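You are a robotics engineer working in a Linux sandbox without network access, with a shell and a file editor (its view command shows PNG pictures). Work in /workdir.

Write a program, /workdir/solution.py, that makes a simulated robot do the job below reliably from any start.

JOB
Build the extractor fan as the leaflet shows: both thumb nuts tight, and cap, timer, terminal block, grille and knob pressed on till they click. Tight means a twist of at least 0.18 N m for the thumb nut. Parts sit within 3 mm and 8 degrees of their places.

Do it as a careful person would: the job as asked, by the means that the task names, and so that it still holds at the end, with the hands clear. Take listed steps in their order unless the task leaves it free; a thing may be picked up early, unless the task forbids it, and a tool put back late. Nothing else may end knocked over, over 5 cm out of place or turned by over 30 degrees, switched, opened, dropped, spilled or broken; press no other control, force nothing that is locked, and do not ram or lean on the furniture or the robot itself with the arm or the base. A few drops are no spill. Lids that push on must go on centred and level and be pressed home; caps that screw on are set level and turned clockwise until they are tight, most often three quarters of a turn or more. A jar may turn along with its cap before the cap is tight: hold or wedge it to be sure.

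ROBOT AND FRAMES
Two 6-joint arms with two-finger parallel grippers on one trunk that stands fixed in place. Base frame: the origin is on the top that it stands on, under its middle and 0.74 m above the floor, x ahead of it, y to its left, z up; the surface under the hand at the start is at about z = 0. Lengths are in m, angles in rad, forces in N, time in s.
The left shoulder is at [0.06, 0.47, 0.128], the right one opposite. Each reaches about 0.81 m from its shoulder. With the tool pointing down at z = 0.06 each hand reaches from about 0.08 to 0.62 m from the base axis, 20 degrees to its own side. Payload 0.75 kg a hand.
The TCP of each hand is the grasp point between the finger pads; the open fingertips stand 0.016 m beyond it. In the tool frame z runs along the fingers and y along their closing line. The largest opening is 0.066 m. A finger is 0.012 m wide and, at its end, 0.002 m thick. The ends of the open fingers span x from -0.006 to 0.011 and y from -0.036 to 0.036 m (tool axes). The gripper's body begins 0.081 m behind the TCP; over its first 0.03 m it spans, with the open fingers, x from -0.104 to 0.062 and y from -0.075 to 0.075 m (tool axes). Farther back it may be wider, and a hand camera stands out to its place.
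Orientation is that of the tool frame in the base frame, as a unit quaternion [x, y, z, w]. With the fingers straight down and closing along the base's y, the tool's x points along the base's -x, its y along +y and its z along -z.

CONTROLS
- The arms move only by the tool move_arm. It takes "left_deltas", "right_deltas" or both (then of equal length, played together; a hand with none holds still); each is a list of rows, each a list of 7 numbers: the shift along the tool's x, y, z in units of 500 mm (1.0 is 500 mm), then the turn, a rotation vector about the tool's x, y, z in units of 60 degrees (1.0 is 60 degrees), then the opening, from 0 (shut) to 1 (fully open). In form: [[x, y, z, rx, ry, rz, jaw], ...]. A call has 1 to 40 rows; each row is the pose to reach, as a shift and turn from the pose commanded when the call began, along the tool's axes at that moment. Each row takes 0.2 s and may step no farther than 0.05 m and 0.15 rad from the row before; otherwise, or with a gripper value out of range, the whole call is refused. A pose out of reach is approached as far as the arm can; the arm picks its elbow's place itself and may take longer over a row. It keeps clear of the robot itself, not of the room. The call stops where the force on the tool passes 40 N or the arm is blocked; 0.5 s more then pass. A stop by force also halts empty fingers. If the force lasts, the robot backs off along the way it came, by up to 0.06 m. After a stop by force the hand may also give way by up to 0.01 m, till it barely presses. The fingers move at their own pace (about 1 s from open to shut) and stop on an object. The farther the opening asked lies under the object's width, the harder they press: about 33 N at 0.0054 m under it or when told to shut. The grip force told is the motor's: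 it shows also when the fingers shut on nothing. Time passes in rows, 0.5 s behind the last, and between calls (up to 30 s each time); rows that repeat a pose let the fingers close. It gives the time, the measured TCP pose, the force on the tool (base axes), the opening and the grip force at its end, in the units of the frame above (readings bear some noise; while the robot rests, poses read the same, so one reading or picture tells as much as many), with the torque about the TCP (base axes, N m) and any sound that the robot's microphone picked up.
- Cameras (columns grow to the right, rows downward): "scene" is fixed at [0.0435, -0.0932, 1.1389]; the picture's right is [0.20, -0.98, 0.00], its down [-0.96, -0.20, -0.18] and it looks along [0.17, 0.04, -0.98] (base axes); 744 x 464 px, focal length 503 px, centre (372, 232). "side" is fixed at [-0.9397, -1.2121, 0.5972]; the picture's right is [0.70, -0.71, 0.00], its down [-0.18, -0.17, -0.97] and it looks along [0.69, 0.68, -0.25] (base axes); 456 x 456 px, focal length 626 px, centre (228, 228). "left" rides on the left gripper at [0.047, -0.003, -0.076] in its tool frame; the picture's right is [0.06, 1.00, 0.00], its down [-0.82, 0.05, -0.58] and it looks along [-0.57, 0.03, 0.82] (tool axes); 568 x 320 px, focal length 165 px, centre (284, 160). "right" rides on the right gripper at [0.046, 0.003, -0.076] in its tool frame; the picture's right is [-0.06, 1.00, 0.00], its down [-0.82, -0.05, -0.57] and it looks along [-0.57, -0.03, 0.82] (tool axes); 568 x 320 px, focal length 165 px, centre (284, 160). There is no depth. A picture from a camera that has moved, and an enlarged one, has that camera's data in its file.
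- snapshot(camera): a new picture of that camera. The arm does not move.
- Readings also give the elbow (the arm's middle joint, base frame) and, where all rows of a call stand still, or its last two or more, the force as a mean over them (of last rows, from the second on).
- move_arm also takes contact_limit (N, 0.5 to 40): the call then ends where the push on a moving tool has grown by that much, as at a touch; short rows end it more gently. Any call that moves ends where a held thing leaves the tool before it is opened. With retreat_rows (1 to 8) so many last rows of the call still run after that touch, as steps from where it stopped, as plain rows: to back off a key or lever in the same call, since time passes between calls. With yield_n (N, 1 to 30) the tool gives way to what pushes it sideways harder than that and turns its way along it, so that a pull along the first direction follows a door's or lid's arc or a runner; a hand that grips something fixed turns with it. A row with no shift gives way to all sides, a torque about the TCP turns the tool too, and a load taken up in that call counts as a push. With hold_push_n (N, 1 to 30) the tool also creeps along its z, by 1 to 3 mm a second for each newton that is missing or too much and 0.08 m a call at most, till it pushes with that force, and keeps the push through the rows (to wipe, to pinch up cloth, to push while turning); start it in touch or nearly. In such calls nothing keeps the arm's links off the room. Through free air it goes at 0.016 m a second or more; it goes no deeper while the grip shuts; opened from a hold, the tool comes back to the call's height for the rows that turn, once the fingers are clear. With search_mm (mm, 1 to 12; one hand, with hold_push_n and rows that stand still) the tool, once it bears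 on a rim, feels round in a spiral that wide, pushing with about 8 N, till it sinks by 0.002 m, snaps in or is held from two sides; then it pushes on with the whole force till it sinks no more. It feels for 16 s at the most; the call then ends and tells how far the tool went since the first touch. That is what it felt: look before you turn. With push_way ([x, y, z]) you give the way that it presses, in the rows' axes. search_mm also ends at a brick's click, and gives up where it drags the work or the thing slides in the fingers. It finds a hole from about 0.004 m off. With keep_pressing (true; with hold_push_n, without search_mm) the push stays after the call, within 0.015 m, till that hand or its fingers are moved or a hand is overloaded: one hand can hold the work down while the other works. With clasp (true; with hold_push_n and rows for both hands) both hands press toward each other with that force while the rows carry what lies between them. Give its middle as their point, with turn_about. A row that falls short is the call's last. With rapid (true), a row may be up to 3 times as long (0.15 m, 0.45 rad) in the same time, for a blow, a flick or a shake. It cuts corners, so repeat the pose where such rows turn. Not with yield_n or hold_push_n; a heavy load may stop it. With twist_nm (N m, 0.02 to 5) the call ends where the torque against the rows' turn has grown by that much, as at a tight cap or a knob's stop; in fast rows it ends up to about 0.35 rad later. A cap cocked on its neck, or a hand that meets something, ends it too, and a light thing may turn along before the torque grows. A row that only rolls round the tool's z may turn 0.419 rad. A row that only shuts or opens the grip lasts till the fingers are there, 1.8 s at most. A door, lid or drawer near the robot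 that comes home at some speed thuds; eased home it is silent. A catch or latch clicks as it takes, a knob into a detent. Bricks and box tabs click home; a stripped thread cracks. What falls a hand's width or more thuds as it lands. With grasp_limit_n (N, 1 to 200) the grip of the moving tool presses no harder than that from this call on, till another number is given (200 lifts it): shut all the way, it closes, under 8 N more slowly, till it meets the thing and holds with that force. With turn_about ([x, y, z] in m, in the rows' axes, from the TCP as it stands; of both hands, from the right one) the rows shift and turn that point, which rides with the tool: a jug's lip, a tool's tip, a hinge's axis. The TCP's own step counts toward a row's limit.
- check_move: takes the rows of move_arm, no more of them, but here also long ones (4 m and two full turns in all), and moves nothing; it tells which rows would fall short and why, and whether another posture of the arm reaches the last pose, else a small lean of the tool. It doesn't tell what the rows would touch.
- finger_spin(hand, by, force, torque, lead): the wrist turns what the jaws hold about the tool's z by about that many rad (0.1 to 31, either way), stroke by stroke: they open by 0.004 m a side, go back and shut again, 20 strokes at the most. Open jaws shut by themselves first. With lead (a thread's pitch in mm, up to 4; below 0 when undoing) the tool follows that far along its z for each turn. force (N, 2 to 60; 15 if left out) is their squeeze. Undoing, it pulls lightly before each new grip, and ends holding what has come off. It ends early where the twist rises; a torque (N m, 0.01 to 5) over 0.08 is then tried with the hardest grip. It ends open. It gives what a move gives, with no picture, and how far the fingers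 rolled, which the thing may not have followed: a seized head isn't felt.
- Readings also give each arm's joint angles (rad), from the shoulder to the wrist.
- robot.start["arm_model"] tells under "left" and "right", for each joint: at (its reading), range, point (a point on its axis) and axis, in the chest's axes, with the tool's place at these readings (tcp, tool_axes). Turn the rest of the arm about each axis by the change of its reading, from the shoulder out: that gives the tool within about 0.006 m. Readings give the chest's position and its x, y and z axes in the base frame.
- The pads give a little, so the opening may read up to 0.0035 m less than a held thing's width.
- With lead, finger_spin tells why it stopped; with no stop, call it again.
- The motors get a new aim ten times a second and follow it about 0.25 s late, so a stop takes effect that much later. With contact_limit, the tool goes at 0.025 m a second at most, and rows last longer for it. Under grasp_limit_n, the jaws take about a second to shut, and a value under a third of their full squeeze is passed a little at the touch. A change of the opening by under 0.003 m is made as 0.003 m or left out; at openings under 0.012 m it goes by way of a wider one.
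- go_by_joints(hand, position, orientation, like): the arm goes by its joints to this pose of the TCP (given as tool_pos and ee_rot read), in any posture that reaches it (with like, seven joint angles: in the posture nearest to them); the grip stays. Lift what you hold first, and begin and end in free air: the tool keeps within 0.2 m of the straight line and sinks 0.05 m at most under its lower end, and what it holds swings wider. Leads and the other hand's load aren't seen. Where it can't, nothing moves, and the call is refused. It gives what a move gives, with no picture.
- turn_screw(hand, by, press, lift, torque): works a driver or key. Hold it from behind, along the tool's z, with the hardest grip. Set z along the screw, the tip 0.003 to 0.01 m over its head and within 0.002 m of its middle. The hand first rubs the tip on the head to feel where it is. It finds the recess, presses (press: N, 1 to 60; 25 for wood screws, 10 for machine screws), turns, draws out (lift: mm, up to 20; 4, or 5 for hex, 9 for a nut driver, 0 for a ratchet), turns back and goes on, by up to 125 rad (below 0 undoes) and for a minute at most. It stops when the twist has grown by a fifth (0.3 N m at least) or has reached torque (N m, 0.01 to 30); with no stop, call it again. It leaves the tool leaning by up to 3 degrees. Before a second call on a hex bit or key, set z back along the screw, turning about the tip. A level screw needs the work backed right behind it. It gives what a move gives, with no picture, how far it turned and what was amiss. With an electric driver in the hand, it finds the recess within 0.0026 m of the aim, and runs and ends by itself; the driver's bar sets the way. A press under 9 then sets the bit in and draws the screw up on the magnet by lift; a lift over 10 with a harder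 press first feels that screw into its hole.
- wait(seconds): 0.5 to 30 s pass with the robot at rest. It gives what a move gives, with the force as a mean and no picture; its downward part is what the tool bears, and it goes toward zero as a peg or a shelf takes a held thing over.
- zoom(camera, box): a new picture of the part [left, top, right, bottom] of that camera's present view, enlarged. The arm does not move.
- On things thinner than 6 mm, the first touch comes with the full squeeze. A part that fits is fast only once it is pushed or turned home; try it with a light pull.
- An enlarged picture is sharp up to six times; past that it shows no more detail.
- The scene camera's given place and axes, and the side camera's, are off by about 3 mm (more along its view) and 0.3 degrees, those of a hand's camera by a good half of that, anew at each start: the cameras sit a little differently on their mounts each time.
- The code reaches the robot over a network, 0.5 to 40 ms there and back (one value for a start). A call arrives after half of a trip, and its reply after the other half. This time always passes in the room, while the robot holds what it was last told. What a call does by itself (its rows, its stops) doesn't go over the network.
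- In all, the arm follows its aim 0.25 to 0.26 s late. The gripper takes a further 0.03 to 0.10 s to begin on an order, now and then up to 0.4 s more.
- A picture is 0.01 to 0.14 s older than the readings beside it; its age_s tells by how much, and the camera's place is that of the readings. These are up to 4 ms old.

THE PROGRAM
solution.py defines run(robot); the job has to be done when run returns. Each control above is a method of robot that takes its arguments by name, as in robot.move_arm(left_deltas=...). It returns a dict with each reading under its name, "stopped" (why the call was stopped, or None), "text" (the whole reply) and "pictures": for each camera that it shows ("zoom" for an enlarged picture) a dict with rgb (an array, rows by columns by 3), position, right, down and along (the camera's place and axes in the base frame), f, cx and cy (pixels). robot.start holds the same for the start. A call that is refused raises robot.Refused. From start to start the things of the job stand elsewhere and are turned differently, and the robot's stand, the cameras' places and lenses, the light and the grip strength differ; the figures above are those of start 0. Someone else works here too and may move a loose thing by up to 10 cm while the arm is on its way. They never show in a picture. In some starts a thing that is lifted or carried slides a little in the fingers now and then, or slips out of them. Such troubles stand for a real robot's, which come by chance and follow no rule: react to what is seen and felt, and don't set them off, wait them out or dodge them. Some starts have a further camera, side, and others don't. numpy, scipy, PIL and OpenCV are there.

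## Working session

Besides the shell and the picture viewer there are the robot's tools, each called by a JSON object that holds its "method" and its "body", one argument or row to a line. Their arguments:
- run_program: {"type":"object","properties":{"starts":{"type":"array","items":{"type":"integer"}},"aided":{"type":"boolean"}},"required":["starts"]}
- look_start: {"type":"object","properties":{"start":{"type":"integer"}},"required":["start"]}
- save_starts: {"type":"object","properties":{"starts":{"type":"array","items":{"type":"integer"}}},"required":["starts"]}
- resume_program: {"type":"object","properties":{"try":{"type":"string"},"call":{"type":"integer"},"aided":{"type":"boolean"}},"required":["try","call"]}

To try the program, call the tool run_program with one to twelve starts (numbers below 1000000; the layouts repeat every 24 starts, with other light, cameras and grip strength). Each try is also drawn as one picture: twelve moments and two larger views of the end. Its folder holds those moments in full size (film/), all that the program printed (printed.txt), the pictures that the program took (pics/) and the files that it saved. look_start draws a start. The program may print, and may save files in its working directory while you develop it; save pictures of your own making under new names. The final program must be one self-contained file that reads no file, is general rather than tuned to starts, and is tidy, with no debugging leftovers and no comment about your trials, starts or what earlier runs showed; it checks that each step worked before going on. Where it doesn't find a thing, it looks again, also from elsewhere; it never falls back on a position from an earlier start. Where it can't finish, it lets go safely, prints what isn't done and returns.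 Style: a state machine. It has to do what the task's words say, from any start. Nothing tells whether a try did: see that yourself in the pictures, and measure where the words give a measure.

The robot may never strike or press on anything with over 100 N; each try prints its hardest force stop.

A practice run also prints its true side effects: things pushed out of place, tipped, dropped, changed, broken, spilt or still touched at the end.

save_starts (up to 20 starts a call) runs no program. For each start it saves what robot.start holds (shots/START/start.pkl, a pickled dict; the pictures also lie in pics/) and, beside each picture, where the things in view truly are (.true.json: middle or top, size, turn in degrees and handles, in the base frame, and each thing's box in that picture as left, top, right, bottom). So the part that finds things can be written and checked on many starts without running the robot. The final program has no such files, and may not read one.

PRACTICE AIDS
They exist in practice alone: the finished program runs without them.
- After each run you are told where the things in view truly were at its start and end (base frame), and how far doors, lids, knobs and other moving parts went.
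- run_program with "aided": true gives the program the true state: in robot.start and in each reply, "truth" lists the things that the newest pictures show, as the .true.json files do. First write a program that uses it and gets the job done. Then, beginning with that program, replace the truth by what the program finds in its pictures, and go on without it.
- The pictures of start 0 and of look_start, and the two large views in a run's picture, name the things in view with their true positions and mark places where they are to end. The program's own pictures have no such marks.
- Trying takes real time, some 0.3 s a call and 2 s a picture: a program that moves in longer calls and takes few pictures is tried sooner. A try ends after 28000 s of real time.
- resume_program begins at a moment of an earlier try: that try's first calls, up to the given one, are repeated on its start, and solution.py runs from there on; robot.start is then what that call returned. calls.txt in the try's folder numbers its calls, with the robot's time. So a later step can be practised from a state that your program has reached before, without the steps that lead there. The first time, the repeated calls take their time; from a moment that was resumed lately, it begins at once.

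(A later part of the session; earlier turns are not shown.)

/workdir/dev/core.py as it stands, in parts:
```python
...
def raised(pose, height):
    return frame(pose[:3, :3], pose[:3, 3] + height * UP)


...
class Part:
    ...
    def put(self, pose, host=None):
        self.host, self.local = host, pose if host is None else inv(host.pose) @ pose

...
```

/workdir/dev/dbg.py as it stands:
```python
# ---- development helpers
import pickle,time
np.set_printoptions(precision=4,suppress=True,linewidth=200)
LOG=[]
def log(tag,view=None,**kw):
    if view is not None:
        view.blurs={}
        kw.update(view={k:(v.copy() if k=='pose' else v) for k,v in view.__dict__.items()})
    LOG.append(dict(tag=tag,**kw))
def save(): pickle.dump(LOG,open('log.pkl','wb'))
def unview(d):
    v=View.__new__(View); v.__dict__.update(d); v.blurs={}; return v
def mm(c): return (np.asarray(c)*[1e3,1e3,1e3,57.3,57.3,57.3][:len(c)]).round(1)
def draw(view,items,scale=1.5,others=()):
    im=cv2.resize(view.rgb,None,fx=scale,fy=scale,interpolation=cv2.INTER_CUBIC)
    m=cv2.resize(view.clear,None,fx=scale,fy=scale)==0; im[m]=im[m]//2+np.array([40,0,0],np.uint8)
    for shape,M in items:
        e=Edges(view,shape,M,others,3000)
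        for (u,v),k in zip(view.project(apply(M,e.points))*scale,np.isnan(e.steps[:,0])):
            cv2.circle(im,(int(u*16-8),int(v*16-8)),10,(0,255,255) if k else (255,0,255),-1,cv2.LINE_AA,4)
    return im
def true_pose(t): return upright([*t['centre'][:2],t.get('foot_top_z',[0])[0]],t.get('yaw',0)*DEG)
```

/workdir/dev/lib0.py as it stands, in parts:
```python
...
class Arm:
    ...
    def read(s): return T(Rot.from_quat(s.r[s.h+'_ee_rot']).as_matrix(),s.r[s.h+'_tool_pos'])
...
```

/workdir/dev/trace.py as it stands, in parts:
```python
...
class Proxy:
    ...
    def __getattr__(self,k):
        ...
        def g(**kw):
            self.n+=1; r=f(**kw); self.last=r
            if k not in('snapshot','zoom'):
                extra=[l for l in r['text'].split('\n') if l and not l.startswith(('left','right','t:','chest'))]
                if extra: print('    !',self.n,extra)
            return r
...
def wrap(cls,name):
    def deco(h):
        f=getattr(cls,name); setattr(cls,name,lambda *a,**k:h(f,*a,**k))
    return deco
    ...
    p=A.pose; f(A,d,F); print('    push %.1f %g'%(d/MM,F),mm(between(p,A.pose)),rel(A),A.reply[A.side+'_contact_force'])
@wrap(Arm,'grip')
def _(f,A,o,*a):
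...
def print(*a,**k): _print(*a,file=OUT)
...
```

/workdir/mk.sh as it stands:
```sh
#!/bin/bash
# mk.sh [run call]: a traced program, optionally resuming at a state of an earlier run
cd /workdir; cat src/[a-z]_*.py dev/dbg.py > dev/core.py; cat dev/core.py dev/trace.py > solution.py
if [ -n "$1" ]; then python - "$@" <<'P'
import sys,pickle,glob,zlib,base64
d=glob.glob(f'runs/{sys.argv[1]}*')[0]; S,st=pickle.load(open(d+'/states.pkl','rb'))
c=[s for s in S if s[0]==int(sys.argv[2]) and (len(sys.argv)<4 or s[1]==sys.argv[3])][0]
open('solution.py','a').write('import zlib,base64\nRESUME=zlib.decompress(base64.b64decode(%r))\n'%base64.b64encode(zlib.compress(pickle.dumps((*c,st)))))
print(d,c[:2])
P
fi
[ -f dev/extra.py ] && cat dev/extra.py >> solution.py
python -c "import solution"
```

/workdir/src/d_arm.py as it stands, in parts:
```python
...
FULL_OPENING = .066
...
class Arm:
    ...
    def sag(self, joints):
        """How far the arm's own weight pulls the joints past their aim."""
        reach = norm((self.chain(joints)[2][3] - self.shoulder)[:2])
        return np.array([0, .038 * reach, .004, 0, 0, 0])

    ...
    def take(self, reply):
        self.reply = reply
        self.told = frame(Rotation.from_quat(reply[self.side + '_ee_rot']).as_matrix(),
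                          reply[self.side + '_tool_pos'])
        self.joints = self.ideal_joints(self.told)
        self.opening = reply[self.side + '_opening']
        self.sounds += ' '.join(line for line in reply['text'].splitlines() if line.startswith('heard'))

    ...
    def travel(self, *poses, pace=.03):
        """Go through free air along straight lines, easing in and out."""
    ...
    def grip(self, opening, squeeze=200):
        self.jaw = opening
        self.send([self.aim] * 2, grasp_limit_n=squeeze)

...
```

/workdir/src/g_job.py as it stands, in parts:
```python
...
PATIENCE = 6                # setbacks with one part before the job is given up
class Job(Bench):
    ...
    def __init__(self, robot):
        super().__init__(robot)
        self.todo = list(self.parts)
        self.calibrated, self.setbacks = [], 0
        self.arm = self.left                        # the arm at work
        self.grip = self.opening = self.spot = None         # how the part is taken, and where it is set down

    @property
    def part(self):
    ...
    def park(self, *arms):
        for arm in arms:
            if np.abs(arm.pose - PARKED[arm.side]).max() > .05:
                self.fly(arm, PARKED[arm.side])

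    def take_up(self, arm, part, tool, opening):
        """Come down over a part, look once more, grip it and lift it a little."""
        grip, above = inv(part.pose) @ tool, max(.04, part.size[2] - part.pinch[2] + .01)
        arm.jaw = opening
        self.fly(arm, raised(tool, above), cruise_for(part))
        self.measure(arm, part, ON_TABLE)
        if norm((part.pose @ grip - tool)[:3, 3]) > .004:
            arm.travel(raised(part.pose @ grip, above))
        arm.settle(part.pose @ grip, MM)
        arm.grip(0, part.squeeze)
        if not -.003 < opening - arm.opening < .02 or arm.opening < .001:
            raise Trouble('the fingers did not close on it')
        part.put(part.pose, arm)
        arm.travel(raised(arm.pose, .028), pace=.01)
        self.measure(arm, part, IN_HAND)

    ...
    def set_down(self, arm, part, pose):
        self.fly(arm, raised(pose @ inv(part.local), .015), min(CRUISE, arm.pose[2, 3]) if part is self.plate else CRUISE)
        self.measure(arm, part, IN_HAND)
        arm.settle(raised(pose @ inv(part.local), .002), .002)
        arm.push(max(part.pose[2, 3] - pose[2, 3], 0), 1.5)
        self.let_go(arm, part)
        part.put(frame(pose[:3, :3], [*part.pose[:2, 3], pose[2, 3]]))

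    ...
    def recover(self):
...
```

{"method": "run_program", "body": {
  "starts": [5],
  "aided": true
}}

```text
start 5: the program ran to its end; ended at 158 s after 78 calls; force stops 0; side effects: none; picture: runs/014_start5/film.png
truly, at the start (base frame, m): fan back plate middle [0.29, 0.1, 0.04], turned -26.0 degrees; fan motor middle [0.439, 0.29, 0.03], turned -87.0 degrees; impeller middle [0.416, 0.423, 0.014], turned -87.0 degrees; capacitor middle [0.285, 0.274, 0.023], turned -87.0 degrees; fan hood middle [0.4, -0.175, 0.047], turned -90.0 degrees; filter pad middle [0.258, -0.24, 0.013], turned -90.0 degrees; spinner cap middle [0.382, 0.338, 0.011], turned -87.0 degrees; timer module middle [0.36, 0.277, 0.02], turned -87.0 degrees; terminal block middle [0.196, 0.296, 0.008], turned 95.0 degrees; thumb nut middle [0.24, -0.149, 0.012], turned 41.0 degrees; thumb nut middle [0.16, -0.101, 0.008], turned 24.0 degrees; round grille middle [0.292, 0.425, 0.022], turned -87.0 degrees; timer knob middle [0.313, 0.332, 0.011], turned -116.0 degrees; purple face cloth middle [0.347, -0.433, 0.018], its own corners [[0.353, -0.424, 0.003], [0.462, -0.379, 0.003], [0.301, -0.505, 0.003], [0.203, -0.389, 0.004]], 34% lying open; bathroom cleaner spray middle [0.437, -0.722, 0.25], turned -8.0 degrees; sanitiser spray middle [0.308, -0.731, 0.25], turned -5.0 degrees
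truly, at the end (base frame, m): fan back plate middle [0.28, 0.097, 0.04], turned 180.0 degrees; fan motor middle [0.436, 0.292, 0.03], turned -91.0 degrees; impeller middle [0.416, 0.423, 0.014], turned -87.0 degrees; capacitor middle [0.285, 0.274, 0.023], turned -87.0 degrees; fan hood middle [0.4, -0.175, 0.047], turned -90.0 degrees; filter pad middle [0.258, -0.24, 0.013], turned -90.0 degrees; spinner cap middle [0.382, 0.338, 0.011], turned -87.0 degrees; timer module middle [0.36, 0.277, 0.02], turned -87.0 degrees; terminal block middle [0.196, 0.296, 0.008], turned 95.0 degrees; thumb nut middle [0.24, -0.149, 0.012], turned 41.0 degrees; thumb nut middle [0.16, -0.101, 0.008], turned 24.0 degrees; round grille middle [0.292, 0.425, 0.022], turned -87.0 degrees; timer knob middle [0.313, 0.332, 0.011], turned -116.0 degrees; green parts tray middle [0.361, 0.362, 0.006], turned -87.0 degrees; purple face cloth middle [0.347, -0.433, 0.018], its own corners [[0.353, -0.424, 0.003], [0.462, -0.379, 0.003], [0.301, -0.505, 0.003], [0.203, -0.389, 0.004]], 34% lying open; bathroom cleaner spray middle [0.437, -0.722, 0.25], turned -8.0 degrees
motor: stopped in row 5 (left hand): the held thing left the tool; the commanded pose is now the measured one
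 left: ['motor', 'impeller', 'cap', 'terminal block', 'capacitor', 'timer', 'hood', 'thumb nut', 'thumb nut', 'filter pad', 'knob', 'grille']
```

```bash
cd /workdir; cat runs/014_start5/trace.txt | cut -c1-200 | head -150
```

```text
[0] survey back plate t=0
    stock 0 []
[2] learn_left back plate t=0
    cal [0.5 0.6 0.6 0.4 1.  0.4 0.3] [-9.1 -0.3  0.   0.  -0.  -0.1]
    cal [0.4 0.6 0.6 0.5 1.1 0.6 0.3 0.8] [-9.1 -0.5  0.   0.  -0.  -0.1]
[21] survey back plate t=0
    stock 9 []
[22] place_plate back plate t=0
    see 10 back plate 0.65 [-0.2 -0.5 -0.  -0.   0.   0. ]
    settle 4 [-0.6 -0.4 -0.6 -0.1 -0.1  0.4]
    grip 0.0025 33.4
    see 11 back plate 0.69 [-0.8  0.9  0.1 -0.1 -0.1  0.3]
    see 12 back plate 0.69 [-0.4 -0.2 -0.6  0.   0.1  0.1]
    settle 2 [-0.5 -0.4 -0.1  0.1  0.1 -0.4]
    push 1.8 1.5 [ 0.3 -0.4 -2.1 -0.1  0.1 -0.1]  [1.2, -2.2, 7.9]
    see 13 back plate 0.65 [ 0.6  0.   0.1 -0.   0.  -0.4]
back plate: in place
[44] survey motor t=0
    stock 14 []
[47] learn_right motor t=0
    cal [0.7 0.7 0.7 1.1 0.5 0.5 0.9] [ 0. -0. -0.  0. -0.  0.]
    cal [0.8 0.7 0.7 1.  0.4 0.6 1.  0.5] [ 0. -0. -0.  0. -0.  0.]
[65] survey motor t=0
    stock 23 []
[67] inspect motor t=0
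    rec 24 motor 0.54 [-0.1 -1.4 25. ] tilt 0
[69] plan motor t=0
[69] pick motor t=0
    see 25 motor 0.53 [-0.4  0.4  1.2 -0.1 -0.   0. ]
    settle 3 [-0.  -0.2  0.9 -0.1 -0.3 -0. ]
    grip 0.041 33.1
    see 26 motor 0.55 [ 0.2 -0.2 -0.4  0.  -0.1 -0. ]
[77] mount motor t=0
    ! 78 ['stopped in row 5 (left hand): the held thing left the tool; the commanded pose is now the measured one']
motor: stopped in row 5 (left hand): the held thing left the tool; the commanded pose is now the measured one
[78] recover motor t=158
```

```bash
cd /workdir; ls runs | tail -3; wc -l src/*.py; tail -5 runs/014_start5/calls.txt; grep -n "def recover" -A14 src/g_job.py
```

```text
012_start0
013_start5
014_start5
   77 src/a_math.py
  325 src/b_vision.py
   98 src/c_shapes.py
  271 src/d_arm.py
  183 src/e_parts.py
  238 src/f_bench.py
  280 src/g_job.py
 1472 total
74 152.9 s move_arm
75 154.5 s move_arm
76 156.1 s move_arm
77 156.1 s zoom
78 158.1 s move_arm
265:    def recover(self):
266-        if self.setbacks > 2:
267-            return None
268-        arm = self.arm
269-        if self.part.host is arm:
270-            return None
271-        arm.jaw = FULL_OPENING
272-        return self.survey
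273-
274-    def finish(self):
275-        self.park(*self.arms)
276-
277-
278-def run(robot):
279-    job = Job(robot)
```

```bash
cd /workdir; python - <<'E'
p='src/g_job.py'; s=open(p).read()
a=s.index("    def recover(self):"); b=s.index("    def finish")
s=s[:a]+'''    def recover(self):
        """After a setback, put back what is still held, and begin that step anew."""
        arm, part = self.arm, self.part
        if self.setbacks > PATIENCE + 2:
            return None
        if part.host is arm:
            arm.take(self.robot.wait(seconds=1.))
            if arm.opening > max(self.held_width - .004, .001):
                self.park(*[other for other in self.arms if other is not arm])
                self.set_down(arm, part, self.taken_from)
            else:
                part.host = part.local = None
        if arm.jaw == 0:
            arm.grip(min(arm.opening + .01, FULL_OPENING))
        return self.survey if self.setbacks <= PATIENCE else self.finish

'''+s[b:]
s=s.replace("""        part.put(part.pose, arm)
        arm.travel(raised(arm.pose, .028), pace=.01)""","""        self.taken_from, self.held_width = part.pose, arm.opening
        part.put(part.pose, arm)
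        arm.travel(raised(arm.pose, .028), pace=.01)""")
s=s.replace("""where it is set down
""","""where it is set down
        self.taken_from = self.held_width = None
""")
open(p,'w').write(s)
p='dev/trace.py'; s=open(p).read()
s=s.replace("r=f(**kw); self.last=r\n            if k not in('snapshot','zoom'):","r=f(**kw)\n            if k not in('snapshot','zoom'):\n                self.last=r")
s=s.replace("@wrap(Arm,'grip')","""@wrap(Arm,'regain_aim')
def _(f,A):
    f(A); print('    regain',((A.joints-A.aim-A.sag(A.joints))*1e3).round(1))
@wrap(Arm,'grip')""")
open(p,'w').write(s)
E
./mk.sh 014 77 mount
```

```text
runs/014_start5 (77, 'mount')
```

{"method": "resume_program", "body": {
  "try": "014_start5",
  "call": 77,
  "aided": true
}}

```text
start 5: the program ran to its end; ended at 156 s after 0 calls; force stops 0; side effects: fan motor is still touched; picture: runs/015_start5/film.png
truly, at the start (base frame, m): fan back plate middle [0.29, 0.1, 0.04], turned -26.0 degrees; fan motor middle [0.439, 0.29, 0.03], turned -87.0 degrees; impeller middle [0.416, 0.423, 0.014], turned -87.0 degrees; capacitor middle [0.285, 0.274, 0.023], turned -87.0 degrees; fan hood middle [0.4, -0.175, 0.047], turned -90.0 degrees; filter pad middle [0.258, -0.24, 0.013], turned -90.0 degrees; spinner cap middle [0.382, 0.338, 0.011], turned -87.0 degrees; timer module middle [0.36, 0.277, 0.02], turned -87.0 degrees; terminal block middle [0.196, 0.296, 0.008], turned 95.0 degrees; thumb nut middle [0.24, -0.149, 0.012], turned 41.0 degrees; thumb nut middle [0.16, -0.101, 0.008], turned 24.0 degrees; round grille middle [0.292, 0.425, 0.022], turned -87.0 degrees; timer knob middle [0.313, 0.332, 0.011], turned -116.0 degrees; purple face cloth middle [0.347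, -0.433, 0.018], its own corners [[0.353, -0.424, 0.003], [0.462, -0.379, 0.003], [0.301, -0.505, 0.003], [0.203, -0.389, 0.004]], 34% lying open; bathroom cleaner spray middle [0.437, -0.722, 0.25], turned -8.0 degrees; sanitiser spray middle [0.308, -0.731, 0.25], turned -5.0 degrees
truly, at the end (base frame, m): fan back plate middle [0.28, 0.097, 0.04], turned 180.0 degrees; fan motor middle [0.437, 0.291, 0.056], turned -87.0 degrees; impeller middle [0.416, 0.423, 0.014], turned -87.0 degrees; capacitor middle [0.285, 0.274, 0.023], turned -87.0 degrees; fan hood middle [0.4, -0.175, 0.047], turned -90.0 degrees; filter pad middle [0.258, -0.24, 0.013], turned -90.0 degrees; spinner cap middle [0.382, 0.338, 0.011], turned -87.0 degrees; timer module middle [0.36, 0.277, 0.02], turned -87.0 degrees; terminal block middle [0.196, 0.296, 0.008], turned 95.0 degrees; thumb nut middle [0.24, -0.149, 0.012], turned 41.0 degrees; thumb nut middle [0.16, -0.101, 0.008], turned 24.0 degrees; round grille middle [0.292, 0.425, 0.022], turned -87.0 degrees; timer knob middle [0.313, 0.332, 0.011], turned -116.0 degrees; green parts tray middle [0.361, 0.362, 0.006], turned -87.0 degrees; purple face cloth middle [0.347, -0.433, 0.018], its own corners [[0.353, -0.424, 0.003], [0.462, -0.379, 0.003], [0.301, -0.505, 0.003], [0.203, -0.389, 0.004]], 34% lying open; bathroom cleaner spray middle [0.437, -0.722, 0.25], turned -8.0 degrees
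Traceback (most recent call last):
cv2.error: OpenCV(4.12.0) /io/opencv/modules/imgcodecs/src/loadsave.cpp:1596: error: (-215:Assertion failed) !_img.empty() in function 'imencodeWithMetadata'

CRASH
 left: ['motor', 'impeller', 'cap', 'terminal block', 'capacitor', 'timer', 'hood', 'thumb nut', 'thumb nut', 'filter pad', 'knob', 'grille']
```

```bash
cd /workdir; ls runs | tail -1; cat runs/015*/trace.txt | cut -c1-200 | head -190
```

```text
015_start5
[77] mount motor t=156
Traceback (most recent call last):
  File "solution.py", line 1594, in run
    n,name,S,start=pickle.loads(RESUME); px=Proxy(robot,n); px.start=start; JOB=Job(px); restore(JOB,pickle.loads(S)); JOB.run(getattr(JOB,name))
                                                                                                                       ~~~~~~~^^^^^^^^^^^^^^^^^^^
  File "solution.py", line 1219, in run
    state = state()
  File "solution.py", line 1523, in <lambda>
    f=getattr(cls,name); setattr(cls,name,lambda *a,**k:h(f,*a,**k))
                                                        ~^^^^^^^^^^
  File "solution.py", line 1586, in _
    print('[%d] %s %s t=%d'%(J.robot.n,name,J.todo[0].name if J.todo else '',J.robot.last.get('t',0))); STATES.append((J.robot.n,name,pickle.dumps(snapshot(J))))
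                                                                                                                                                   ~~~~~~~~^^^
  File "solution.py", line 1574, in snapshot
    return dict(arms=[{k:getattr(a,k) for k in('flaws','jaw','aim','heading','astray','mount','reply','told','joints','opening','sounds')}|{'reply':{k:v for k,v in a.reply.items() if k not in('picture
                                                                                                                                                                                                        
  File "solution.py", line 1529, in pack
    d={k:v for k,v in view.__dict__.items() if k!='blurs'}; d['pose']=d['pose'].copy(); d['clear']=cv2.imencode('.png',d['clear'])[1]; d['rgb']=cv2.imencode('.jpg',d['rgb'],[1,97])[1]; return d
                                                                                                                                                ~~~~~~~~~~~~^^^^^^^^^^^^^^^^^^^^^^^^
cv2.error: OpenCV(4.12.0) /io/opencv/modules/imgcodecs/src/loadsave.cpp:1596: error: (-215:Assertion failed) !_img.empty() in function 'imencodeWithMetadata'

CRASH
```

```bash
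cd /workdir && ls -la . src dev runs && cat mk.sh && wc -l src/*.py dev/*.py
```

```text
.:
total 128
drwxr-xr-x  8 agent agent  4096 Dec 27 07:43 .
drwxr-xr-x 22 root  root   4096 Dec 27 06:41 ..
drwxr-xr-x  2 agent agent  4096 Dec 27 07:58 dev
-rwxr-xr-x  1 agent agent   708 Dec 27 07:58 mk.sh
drwxr-xr-x  2 agent agent  4096 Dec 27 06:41 pics
drwxr-xr-x 26 agent agent  4096 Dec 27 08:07 runs
drwxr-xr-x 22 agent agent  4096 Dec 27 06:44 shots
-rw-r--r--  1 agent agent 93151 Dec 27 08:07 solution.py
drwxr-xr-x  2 agent agent  4096 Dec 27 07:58 src
drwxr-xr-x  3 agent agent  4096 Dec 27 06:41 start0

dev:
total 252
drwxr-xr-x 2 agent agent  4096 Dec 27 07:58 .
drwxr-xr-x 8 agent agent  4096 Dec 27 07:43 ..
-rw-r--r-- 1 agent agent  1763 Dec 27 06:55 ba.py
-rw-r--r-- 1 agent agent  2159 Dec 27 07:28 ba2.py
-rw-r--r-- 1 agent agent 71316 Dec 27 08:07 core.py
-rw-r--r-- 1 agent agent  1132 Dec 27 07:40 dbg.py
-rw-r--r-- 1 agent agent  1963 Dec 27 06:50 e1.py
-rw-r--r-- 1 agent agent  1609 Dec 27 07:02 e2.py
-rw-r--r-- 1 agent agent   878 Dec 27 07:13 e3.py
-rw-r--r-- 1 agent agent  4147 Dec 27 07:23 e4.py
-rw-r--r-- 1 agent agent  1999 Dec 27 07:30 e5.py
-rw-r--r-- 1 agent agent  4279 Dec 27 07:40 e6.py
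-rw-r--r-- 1 agent agent  7386 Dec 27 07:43 e7.py
-rw-r--r-- 1 agent agent  2262 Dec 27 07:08 geo.py
-rw-r--r-- 1 agent agent  4321 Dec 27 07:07 lib0.py
-rw-r--r-- 1 agent agent   688 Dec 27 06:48 mont.py
-rw-r--r-- 1 agent agent  1001 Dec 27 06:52 ortho.py
-rw-r--r-- 1 agent agent  1182 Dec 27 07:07 plt.py
-rw-r--r-- 1 agent agent  1070 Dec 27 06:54 t1.py
-rw-r--r-- 1 agent agent  1027 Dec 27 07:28 t10.py
-rw-r--r-- 1 agent agent   320 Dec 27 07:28 t11.py
-rw-r--r-- 1 agent agent  2449 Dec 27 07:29 t12.py
-rw-r--r-- 1 agent agent   330 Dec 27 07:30 t13.py
-rw-r--r-- 1 agent agent   722 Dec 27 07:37 t14.py
-rw-r--r-- 1 agent agent  1609 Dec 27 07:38 t15.py
-rw-r--r-- 1 agent agent   362 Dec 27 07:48 t16.py
-rw-r--r-- 1 agent agent  1558 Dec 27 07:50 t17.py
-rw-r--r-- 1 agent agent  1414 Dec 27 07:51 t18.py
-rw-r--r-- 1 agent agent   771 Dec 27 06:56 t2.py
-rw-r--r-- 1 agent agent  1180 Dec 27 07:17 t3.py
-rw-r--r-- 1 agent agent  1172 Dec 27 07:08 t4.py
-rw-r--r-- 1 agent agent  1829 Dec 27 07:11 t5.py
-rw-r--r-- 1 agent agent   466 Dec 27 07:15 t6.py
-rw-r--r-- 1 agent agent   737 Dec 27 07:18 t7.py
-rw-r--r-- 1 agent agent  1279 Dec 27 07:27 t8.py
-rw-r--r-- 1 agent agent  1064 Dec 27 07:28 t9.py
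-rw-r--r-- 1 agent agent  5830 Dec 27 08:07 trace.py
-rw-r--r-- 1 agent agent   362 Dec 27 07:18 truth.py
-rw-r--r-- 1 agent agent 10772 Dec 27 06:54 vis0.py

runs:
total 104
drwxr-xr-x 26 agent agent 4096 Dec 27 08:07 .
drwxr-xr-x  8 agent agent 4096 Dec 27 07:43 ..
drwxr-xr-x  4 agent agent 4096 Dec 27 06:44 002_start0
drwxr-xr-x  4 agent agent 4096 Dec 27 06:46 003_start0
drwxr-xr-x  4 agent agent 4096 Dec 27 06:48 004_start0
drwxr-xr-x  4 agent agent 4096 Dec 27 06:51 005_start0
drwxr-xr-x  4 agent agent 4096 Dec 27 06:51 005_start3
drwxr-xr-x  4 agent agent 4096 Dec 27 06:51 005_start5
drwxr-xr-x  4 agent agent 4096 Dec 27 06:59 006_start0
drwxr-xr-x  4 agent agent 4096 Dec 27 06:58 006_start14
drwxr-xr-x  4 agent agent 4096 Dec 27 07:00 006_start3
drwxr-xr-x  4 agent agent 4096 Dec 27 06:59 006_start6
drwxr-xr-x  4 agent agent 4096 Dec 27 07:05 007_start0
drwxr-xr-x  4 agent agent 4096 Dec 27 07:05 007_start14
drwxr-xr-x  4 agent agent 4096 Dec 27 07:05 007_start3
drwxr-xr-x  4 agent agent 4096 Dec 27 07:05 007_start6
drwxr-xr-x  4 agent agent 4096 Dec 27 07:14 008_start0
drwxr-xr-x  4 agent agent 4096 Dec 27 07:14 008_start3
drwxr-xr-x  4 agent agent 4096 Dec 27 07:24 009_start14
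drwxr-xr-x  4 agent agent 4096 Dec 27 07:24 009_start5
drwxr-xr-x  4 agent agent 4096 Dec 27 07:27 010_start5
drwxr-xr-x  4 agent agent 4096 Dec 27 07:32 011_start5
drwxr-xr-x  4 agent agent 4096 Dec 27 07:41 012_start0
drwxr-xr-x  4 agent agent 4096 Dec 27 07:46 013_start5
drwxr-xr-x  4 agent agent 4096 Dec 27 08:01 014_start5
drwxr-xr-x  4 agent agent 4096 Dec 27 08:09 015_start5

src:
total 92
drwxr-xr-x 2 agent agent  4096 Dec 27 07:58 .
drwxr-xr-x 8 agent agent  4096 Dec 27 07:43 ..
-rw-r--r-- 1 agent agent  1799 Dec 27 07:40 a_math.py
-rw-r--r-- 1 agent agent 16244 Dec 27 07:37 b_vision.py
-rw-r--r-- 1 agent agent  3985 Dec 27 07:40 c_shapes.py
-rw-r--r-- 1 agent agent 13651 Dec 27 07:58 d_arm.py
-rw-r--r-- 1 agent agent  9168 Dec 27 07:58 e_parts.py
-rw-r--r-- 1 agent agent 12513 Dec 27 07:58 f_bench.py
-rw-r--r-- 1 agent agent 12824 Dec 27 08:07 g_job.py
#!/bin/bash
# mk.sh [run call]: a traced program, optionally resuming at a state of an earlier run
cd /workdir; cat src/[a-z]_*.py dev/dbg.py > dev/core.py; cat dev/core.py dev/trace.py > solution.py
if [ -n "$1" ]; then python - "$@" <<'P'
import sys,pickle,glob,zlib,base64
d=glob.glob(f'runs/{sys.argv[1]}*')[0]; S,st=pickle.load(open(d+'/states.pkl','rb'))
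c=[s for s in S if s[0]==int(sys.argv[2]) and (len(sys.argv)<4 or s[1]==sys.argv[3])][0]
open('solution.py','a').write('import zlib,base64\nRESUME=zlib.decompress(base64.b64decode(%r))\n'%base64.b64encode(zlib.compress(pickle.dumps((*c,st)))))
print(d,c[:2])
P
fi
[ -f dev/extra.py ] && cat dev/extra.py >> solution.py
python -c "import solution"
    77 src/a_math.py
   325 src/b_vision.py
    98 src/c_shapes.py
   271 src/d_arm.py
   183 src/e_parts.py
   238 src/f_bench.py
   289 src/g_job.py
    29 dev/ba.py
    35 dev/ba2.py
  1503 dev/core.py
    22 dev/dbg.py
    37 dev/e1.py
    32 dev/e2.py
    20 dev/e3.py
    63 dev/e4.py
    35 dev/e5.py
    65 dev/e6.py
   107 dev/e7.py
    26 dev/geo.py
    86 dev/lib0.py
    14 dev/mont.py
    20 dev/ortho.py
    19 dev/plt.py
    19 dev/t1.py
    15 dev/t10.py
     6 dev/t11.py
    32 dev/t12.py
     7 dev/t13.py
    12 dev/t14.py
    19 dev/t15.py
     8 dev/t16.py
    18 dev/t17.py
    17 dev/t18.py
    17 dev/t2.py
    17 dev/t3.py
    22 dev/t4.py
    26 dev/t5.py
    10 dev/t6.py
    10 dev/t7.py
    18 dev/t8.py
    16 dev/t9.py
   103 dev/trace.py
    10 dev/truth.py
   189 dev/vis0.py
  4185 total
```

```bash
cd /workdir && cat src/a_math.py src/b_vision.py
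```

```text
import functools
import itertools

import cv2
import numpy as np
from numpy.linalg import inv, norm
from scipy.spatial.transform import Rotation

MM = 1e-3
DEG = np.pi / 180
UP = np.array([0., 0., 1.])


# ---------------------------------------------------------------- poses

def frame(axes=None, origin=(0, 0, 0)):
    pose = np.eye(4)
    if axes is not None:
        pose[:3, :3] = axes
    pose[:3, 3] = origin
    return pose


def turn(vector):
    return cv2.Rodrigues(np.asarray(vector, float))[0]


def turn_y(angle):
    c, s = np.cos(angle), np.sin(angle)
    return np.array([[c, 0, s], [0, 1, 0], [-s, 0, c]])


def turn_z(angle):
    c, s = np.cos(angle), np.sin(angle)
    return np.array([[c, -s, 0], [s, c, 0], [0, 0, 1]])


def apply(pose, points):
    return np.asarray(points) @ pose[:3, :3].T + pose[:3, 3]


def moved(pose, change):
    """The pose shifted by change[:3] and turned about its own origin by change[3:]."""
    return frame(turn(change[3:]) @ pose[:3, :3], pose[:3, 3] + change[:3])


def between(a, b):
    """The change that takes pose a to pose b."""
    spin = Rotation.from_matrix(b[:3, :3] @ a[:3, :3].T).as_rotvec()
    return np.r_[b[:3, 3] - a[:3, 3], spin]


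def raised(pose, height):
    return frame(pose[:3, :3], pose[:3, 3] + height * UP)


def upright(origin, yaw=0.):
    return frame(turn_z(yaw), origin)


def yaw_of(pose):
    return np.arctan2(pose[1, 0] - pose[0, 1], pose[0, 0] + pose[1, 1])


def tilt_of(pose):
    return np.arccos(np.clip(pose[2, 2], -1, 1))


def wrapped(angle):
    return (angle + np.pi) % (2 * np.pi) - np.pi


def tool_pose(origin, yaw=0., lean=0.):
    """Fingers down, the camera behind them as seen along yaw; lean > 0 lowers the camera's side."""
    return frame(turn_z(yaw) @ turn_y(np.pi - lean), origin)


# ---------------------------------------------------------------- fitting shapes to pictures

ANY = (np.nan,) * 3     # the colour of a surface that mirrors its surroundings


class View:
    """A picture and the pose of its camera."""

    def __init__(self, picture):
        self.rgb = picture['rgb']
        self.focal = picture['f']
        self.centre = np.array([picture['cx'], picture['cy']])
        axes = np.array([picture['right'], picture['down'], picture['along']]).T
        self.told = frame(Rotation.from_matrix(axes).as_matrix(), picture['position'])
        self.pose = self.told
        self.size = np.array(self.rgb.shape[1::-1])
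        self.clear = np.ones(self.rgb.shape[:2], np.uint8)
        self.blurs = {}

    def blurred(self, sigma):
        if sigma not in self.blurs:
            self.blurs[sigma] = cv2.GaussianBlur(self.rgb.astype('f4'), (0, 0), sigma)
        return self.blurs[sigma]

    def project(self, points):
        local = (np.asarray(points) - self.pose[:3, 3]) @ self.pose[:3, :3]
        return self.focal * local[..., :2] / np.maximum(local[..., 2:], MM) + self.centre

    def rays(self, pixels):
        flat = (np.asarray(pixels, float) - self.centre) / self.focal
        return np.concatenate([flat, np.ones_like(flat[..., :1])], -1) @ self.pose[:3, :3].T

    def at_height(self, pixels, height):
        rays, eye = self.rays(pixels), self.pose[:3, 3]
        return eye + rays * (height - eye[2]) / rays[..., 2:]

    def sample(self, pixels, sigma):
        grid = (pixels.reshape(len(pixels), -1, 2) - .5).astype('f4')
        values = cv2.remap(self.blurred(sigma), grid, None, cv2.INTER_LINEAR,
                           borderMode=cv2.BORDER_REPLICATE)
        return values.reshape(pixels.shape[:-1] + (3,))

    def shows(self, pixels):
        cell = np.floor(pixels).astype(int)
        good = ((cell > 2) & (cell < self.size - 3)).all(1)
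        good[good] = self.clear[cell[good, 1], cell[good, 0]] > 0
        return good

    def cover(self, points, margin=0):
        """Mark the convex hull of these points as hidden."""
        hull = cv2.convexHull(np.clip(self.project(points), -2e4, 2e4).astype('i4'))
        cv2.fillConvexPoly(self.clear, hull, 0)
        if margin:
            cv2.polylines(self.clear, [hull], True, 0, 2 * margin)


class Shape:
    """A solid made of boxes and turned profiles (given in mm), with points along its edges."""

    def __init__(self, spacing=1.):
        self.spacing = spacing
        self.boxes, self.cones = np.zeros((0, 11)), np.zeros((0, 10))
        self.points, self.tangents, self.soft = np.zeros((0, 3)), np.zeros((0, 3)), np.zeros(0, bool)

    def steps(self, length):
        count = max(2, int(length / self.spacing))
        return (np.arange(count) + .5) / count

    def add_edge(self, points, tangents, soft=False):
        self.points = np.vstack([self.points, points * MM])
        self.soft = np.r_[self.soft, [soft] * len(points)]
        self.tangents = np.vstack([self.tangents, np.broadcast_to(tangents, points.shape)])

    def line(self, a, b):
        self.add_edge(a + self.steps(norm(b - a))[:, None] * (b - a), (b - a) / norm(b - a))

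    def circle(self, x, y, radius, z, soft):
        angle = self.steps(2 * np.pi * radius) * 2 * np.pi
        c, s = np.cos(angle), np.sin(angle)
        self.add_edge(np.c_[x + radius * c, y + radius * s, z + 0 * c], np.c_[-s, c, 0 * c], soft)

    def box(self, x, y, dx, dy, z0, z1, colour, yaw=0., edges='top foot sides'):
        """edges may name: top, ridge (the long edges of the top), foot, sides."""
        sizes = np.array([x, y, (z0 + z1) / 2, dx / 2, dy / 2, (z1 - z0) / 2]) * MM
        self.boxes = np.vstack([self.boxes, [*sizes, np.cos(yaw), np.sin(yaw), *colour]])
        corners = [turn_z(yaw) @ [a * dx / 2, b * dy / 2, 0] + [x, y, 0]
                   for a, b in ((1, 1), (-1, 1), (-1, -1), (1, -1))]
        for k, (a, b) in enumerate(zip(corners, corners[1:] + corners)):
            if 'top' in edges or 'ridge' in edges and k % 2 == (dx < dy):
                self.line(a + z1 * UP, b + z1 * UP)
            if 'foot' in edges:
                self.line(a + z0 * UP, b + z0 * UP)
            if 'sides' in edges:
                self.line(a + z0 * UP, a + z1 * UP)
        return self

    def lathe(self, profile, colour, x=0., y=0., soft=(), outlined=True):
        """profile: (radius, z[, colour from here on]), from the outer foot up and inward.

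        soft lists the corners of the profile that show only where they form the contour."""
        for a, b in zip(profile, profile[1:]):
            colour = a[2] if len(a) > 2 else colour
            sizes = np.array([x, y, *a[:2], *b[:2]]) * MM
            self.cones = np.vstack([self.cones, [*sizes, outlined, *colour]])
        for k, (radius, z, *_) in enumerate(profile):
            if outlined and radius > 0:
                self.circle(x, y, radius, z, k in soft)
        return self

    def outline(self, eye):
        """Edge points and tangents, with the contours of the round sides as seen from eye."""
        points, tangents = [self.points], [self.tangents]
        for x, y, r0, z0, r1, z1, outlined in self.cones[:, :7]:
            if not outlined or z1 - z0 < 2 * MM:
                continue
            slope = (r1 - r0) / (z1 - z0)
            cosine = (r0 + slope * (eye[2] - z0)) / np.hypot(eye[0] - x, eye[1] - y)
            if abs(cosine) > .98:
                continue
            t = self.steps((z1 - z0) / MM)
            for sign in (-1, 1):
                angle = np.arctan2(eye[1] - y, eye[0] - x) + sign * np.arccos(cosine)
                c, s, radius = np.cos(angle), np.sin(angle), r0 + t * (r1 - r0)
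                points.append(np.c_[x + radius * c, y + radius * s, z0 + t * (z1 - z0)])
                tangents.append(np.tile([slope * c, slope * s, 1], (len(t), 1)))
        return np.vstack(points), np.vstack(tangents)

    def distance(self, points):
        """How far each point is from the solid."""
        offset = points[:, None] - self.boxes[:, :3]
        x, y, z, c, s = *offset.transpose(2, 0, 1), *self.boxes[:, 6:8].T
        beyond = np.abs(np.stack([c * x + s * y, c * y - s * x, z], -1)) - self.boxes[:, 3:6]
        x, y, r0, z0, r1, z1 = self.cones[:, :6].T
        radius = np.hypot(points[:, :1] - x, points[:, 1:2] - y)
        aside = np.maximum(np.minimum(r0, r1) - radius, radius - np.maximum(r0, r1))
        above = points[:, 2:] - np.maximum(z0, z1)
        return np.c_[norm(np.maximum(beyond, 0), axis=2),
                     np.hypot(np.maximum(aside, 0), np.maximum(above, 0))].min(1)

    def cast(self, eye, rays):
        """Depth, normal and colour of the first surface that each ray meets."""
        depth = np.full(len(rays), np.inf)
        normal, colour = np.zeros((len(rays), 3)), np.full((len(rays), 3), np.nan)
        with np.errstate(divide='ignore', invalid='ignore'):
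            for solids, hit in ((self.boxes, hit_boxes), (self.cones, hit_cones)):
                if len(solids):
                    new_depth, new_normal, which = hit(solids, eye, rays)
                    nearer = new_depth < depth
                    depth[nearer], normal[nearer] = new_depth[nearer], new_normal[nearer]
                    colour[nearer] = solids[which[nearer], -3:]
        return depth, normal, colour


def hit_boxes(boxes, eye, rays):
    c, s = boxes[:, 6], boxes[:, 7]
    x, y, z = (eye - boxes[:, :3]).T
    dx, dy, dz = rays.T[..., None]
    start = np.array([c * x + s * y, c * y - s * x, z])[:, None]
    way = np.array([c * dx + s * dy, c * dy - s * dx, dz + 0 * c])
    middle, half = -start / way, boxes[:, 3:6].T[:, None] / np.abs(way)
    near = middle - half
    depth = near.max(0)
    depth[~((depth < (middle + half).min(0)) & (depth > 0))] = np.inf
    i, which = np.arange(len(rays)), depth.argmin(1)
    face = near[:, i, which].argmax(0)
    nx, ny, nz = np.eye(3)[face].T * -np.sign(way[face, i, which])
    c, s = c[which], s[which]
    return depth[i, which], np.c_[c * nx - s * ny, s * nx + c * ny, nz], which


def hit_cones(cones, eye, rays):
    x, y, r0, z0, r1, z1 = cones[:, :6].T
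    x, y = eye[0] - x, eye[1] - y
    dx, dy, dz = rays.T[..., None]
    flat = np.abs(z1 - z0) < 1e-7
    slope = np.where(flat, 0, (r1 - r0) / (z1 - z0))
    r = r0 + slope * (eye[2] - z0)
    a, b = dx * dx + dy * dy - (slope * dz) ** 2, x * dx + y * dy - r * slope * dz
    root = np.sqrt(b * b - a * (x * x + y * y - r * r))
    depth = np.where(flat, (z0 - eye[2]) / dz, (-b - np.sign(z1 - z0) * root) / a)
    x, y, z = x + depth * dx, y + depth * dy, eye[2] + depth * dz
    r = np.hypot(x, y)
    within = np.where(flat, (r - r0) * (r - r1), (z - z0) * (z - z1)) <= 0
    depth = np.where(within & (depth > 0), depth, np.inf)
    i, which = np.arange(len(rays)), depth.argmin(1)
    length = np.hypot(r1 - r0, z1 - z0)
    outward = ((z1 - z0) / length)[which] / r[i, which]
    normal = np.c_[x[i, which] * outward, y[i, which] * outward, ((r0 - r1) / length)[which]]
    return depth[i, which], normal, which


class Edges:
    """The edge points of a shape that a view shows, and the change of colour expected across them."""

    def __init__(self, view, shape, pose, others=(), limit=1400):
        self.view = view
        eye = apply(inv(pose), view.pose[:3, 3])
        self.points, self.tangents = shape.outline(eye)
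        self.index = np.arange(len(self.points))
        self.steps = np.zeros_like(self.points)
        ahead = (apply(pose, self.points) - view.pose[:3, 3]) @ view.pose[:3, 2]
        seen = np.flatnonzero(view.shows(view.project(apply(pose, self.points))) & (ahead > .01))
        if len(seen) > limit:
            seen = seen[np.linspace(0, len(seen) - 1, limit).astype(int)]
        self.keep(seen)
        if not len(seen):
            return
        ahead = ahead[seen]
        pixels, along, across = self.drawn(pose)
        beside = np.vstack([pixels + 1.2 * across, pixels - 1.2 * across])
        depth, normal, colour = shape.cast(eye, view.rays(beside) @ pose[:3, :3])
        colour *= .55 + .45 * np.clip(normal @ pose[2, :3], -.3, 1)[:, None]
        depth, step = depth.reshape(2, -1), colour[:len(seen)] - colour[len(seen):]
        slack = .5 * MM + 8 * ahead / view.focal
        with np.errstate(invalid='ignore', divide='ignore'):
            contour = ~(np.abs(depth[0] - depth[1]) < 2 * slack)
            faint = norm(step, axis=1) < 12
            self.steps = step / norm(step, axis=1)[:, None]
        self.steps[faint] = np.nan
        curved = self.index >= len(shape.points)
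        soft = np.r_[shape.soft, True][np.where(curved, -1, self.index)]
        good = (np.abs(depth.min(0) - ahead) < slack + 7 * MM * curved) & (contour | ~(faint | soft))
        beside = np.vstack([pixels + 3 * across, pixels - 3 * across])
        for other, place in others:
            depth = other.cast(apply(inv(place), view.pose[:3, 3]), view.rays(beside) @ place[:3, :3])[0]
            good &= depth.reshape(2, -1).min(0) > ahead - MM
        self.keep(good)

    def __len__(self):
        return len(self.points)

    def keep(self, which):
        self.points, self.tangents = self.points[which], self.tangents[which]
        self.steps, self.index = self.steps[which], self.index[which]

    def drawn(self, pose):
        """Pixels, with the directions along and across the edge."""
        pixels = self.view.project(apply(pose, self.points))
        along = self.view.project(apply(pose, self.points + .1 * MM * self.tangents)) - pixels
        along /= norm(along, axis=1)[:, None] + 1e-12
        return pixels, along, along[:, ::-1] * [1, -1]

    def contrast(self, a, b):
        """How well the colours on the two sides (point, place, rgb) agree with an edge."""
        expected = ((a - b) * np.nan_to_num(self.steps)[:, None]).sum(-1)
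        value = np.where(np.isnan(self.steps[:, :1]), .8 * norm(a - b, axis=-1), expected)
        return np.maximum(value, 0) / ((a + b).mean(-1) / 2 + 60)

    def match(self, pose, reach):
        """Look for the picture's edge within about reach pixels across each point."""
        pixels, along, self.across = self.drawn(pose)
        cell = max(1, round(reach / 6))
        count = int(np.ceil(reach / cell)) + 2
        offsets = np.arange(-count, count + 1) * float(cell)
        line = pixels[:, None] + offsets[:, None] * self.across[:, None]
        colour = sum(self.view.sample(line + k * along[:, None], .7 * cell) for k in (-2, 0, 2)) / 3
        value, offsets = self.contrast(colour[:, 2:], colour[:, :-2]), offsets[2:-2]
        before, peak, after = value[:, :-2], value[:, 1:-1], value[:, 2:]
        merit = (peak > before) * (peak >= after) * peak / (peak + .15) * np.exp(-.75 * (offsets / reach) ** 2)
        i, j = np.arange(len(self)), merit.argmax(1)
        before, peak, after = before[i, j], peak[i, j], after[i, j]
        fine = np.clip(.5 * (before - after) / np.minimum(before - 2 * peak + after, -1e-9), -.5, .5)
        self.found = pixels + (offsets[j] + cell * fine)[:, None] * self.across
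        self.weight = (merit[i, j] > 0) * peak ** 2 / (peak ** 2 + .06 ** 2)

    def misfit(self, pose):
        """Distances to the matched edges in pixels, and how they depend on a change of pose."""
        view, world = self.view, apply(pose, self.points)
        local = apply(inv(view.pose), world)
        slope = np.c_[self.across, -(self.across * local[:, :2]).sum(1) / local[:, 2]]
        slope = slope * (view.focal / local[:, 2:]) @ view.pose[:3, :3].T
        distance = ((self.found - view.project(world)) * self.across).sum(1)
        return distance, np.c_[slope, np.cross(world - pose[:3, 3], slope)]


def fit(views, shape, pose, spread, reaches=(10, 6, 4, 2.5, 2.5), others=(), prior=None):
    """Pull a shape onto the pictures' edges; spread is the doubt about each part of the prior pose.

    Returns the pose, the share of its edges that were found, and its covariance."""
    prior = pose if prior is None else prior
    stiffness = np.diag(1 / np.square(spread))
    drawn_at = None
    for reach in reaches:
        if drawn_at is None or np.abs(between(drawn_at, pose) * [1, 1, 1, .05, .05, .05]).max() > MM:
            edges = [e for e in (Edges(view, shape, pose, others) for view in views) if len(e)]
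            drawn_at = pose
        if sum(map(len, edges)) < 12:
            return prior, 0., inv(stiffness)
        for edge in edges:
            edge.match(pose, reach)
        strength = np.concatenate([edge.weight for edge in edges])
        for width in (.6, .35, .35, .35):
            distance, slope = (np.concatenate(x) for x in zip(*(edge.misfit(pose) for edge in edges)))
            agree = strength / (1 + (distance / (reach * width)) ** 2) ** 2
            weight = agree * min(1, 60 / max(agree.sum(), 1)) / max(1, reach / 4) ** 2
            normal = slope.T @ (slope * weight[:, None]) + stiffness
            pull = slope.T @ (weight * distance) + stiffness @ between(pose, prior)
            pose = moved(pose, np.linalg.solve(normal, pull))
    return pose, agree.mean(), inv(normal)


def best_shift(view, shape, pose, reach, others=()):
    """Slide the shape's edges over the picture; returns the best score and its shift in pixels."""
    edges = Edges(view, shape, pose, others, 300)
    if len(edges) < 10:
        return 0., np.zeros(2)
    pixels, _, across = edges.drawn(pose)
    cell = max(1.5, reach / 14)
    ticks = np.arange(-int(reach / cell), int(reach / cell) + 1) * cell
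    shifts = np.stack(np.meshgrid(ticks, ticks), -1).reshape(-1, 2)
    sides = [view.sample((pixels + sign * cell * across)[:, None] + shifts, round(.7 * cell, 1))
             for sign in (1, -1)]
    value = edges.contrast(*sides)
    score = (value / (value + .12)).mean(0)
    return score.max(), shifts[score.argmax()]


def shifted_in(view, pose, shift):
    """The pose swung about the camera, so that it moves by shift in the picture."""
    pixel = np.clip(view.project(pose[:3, 3]), 0, view.size)
    a, b = view.rays(pixel), view.rays(pixel + shift)
    swing, eye = turn(np.cross(a, b) / norm(a) / norm(b)), view.pose[:3, 3]
    return frame(swing, eye - swing @ eye) @ pose
```

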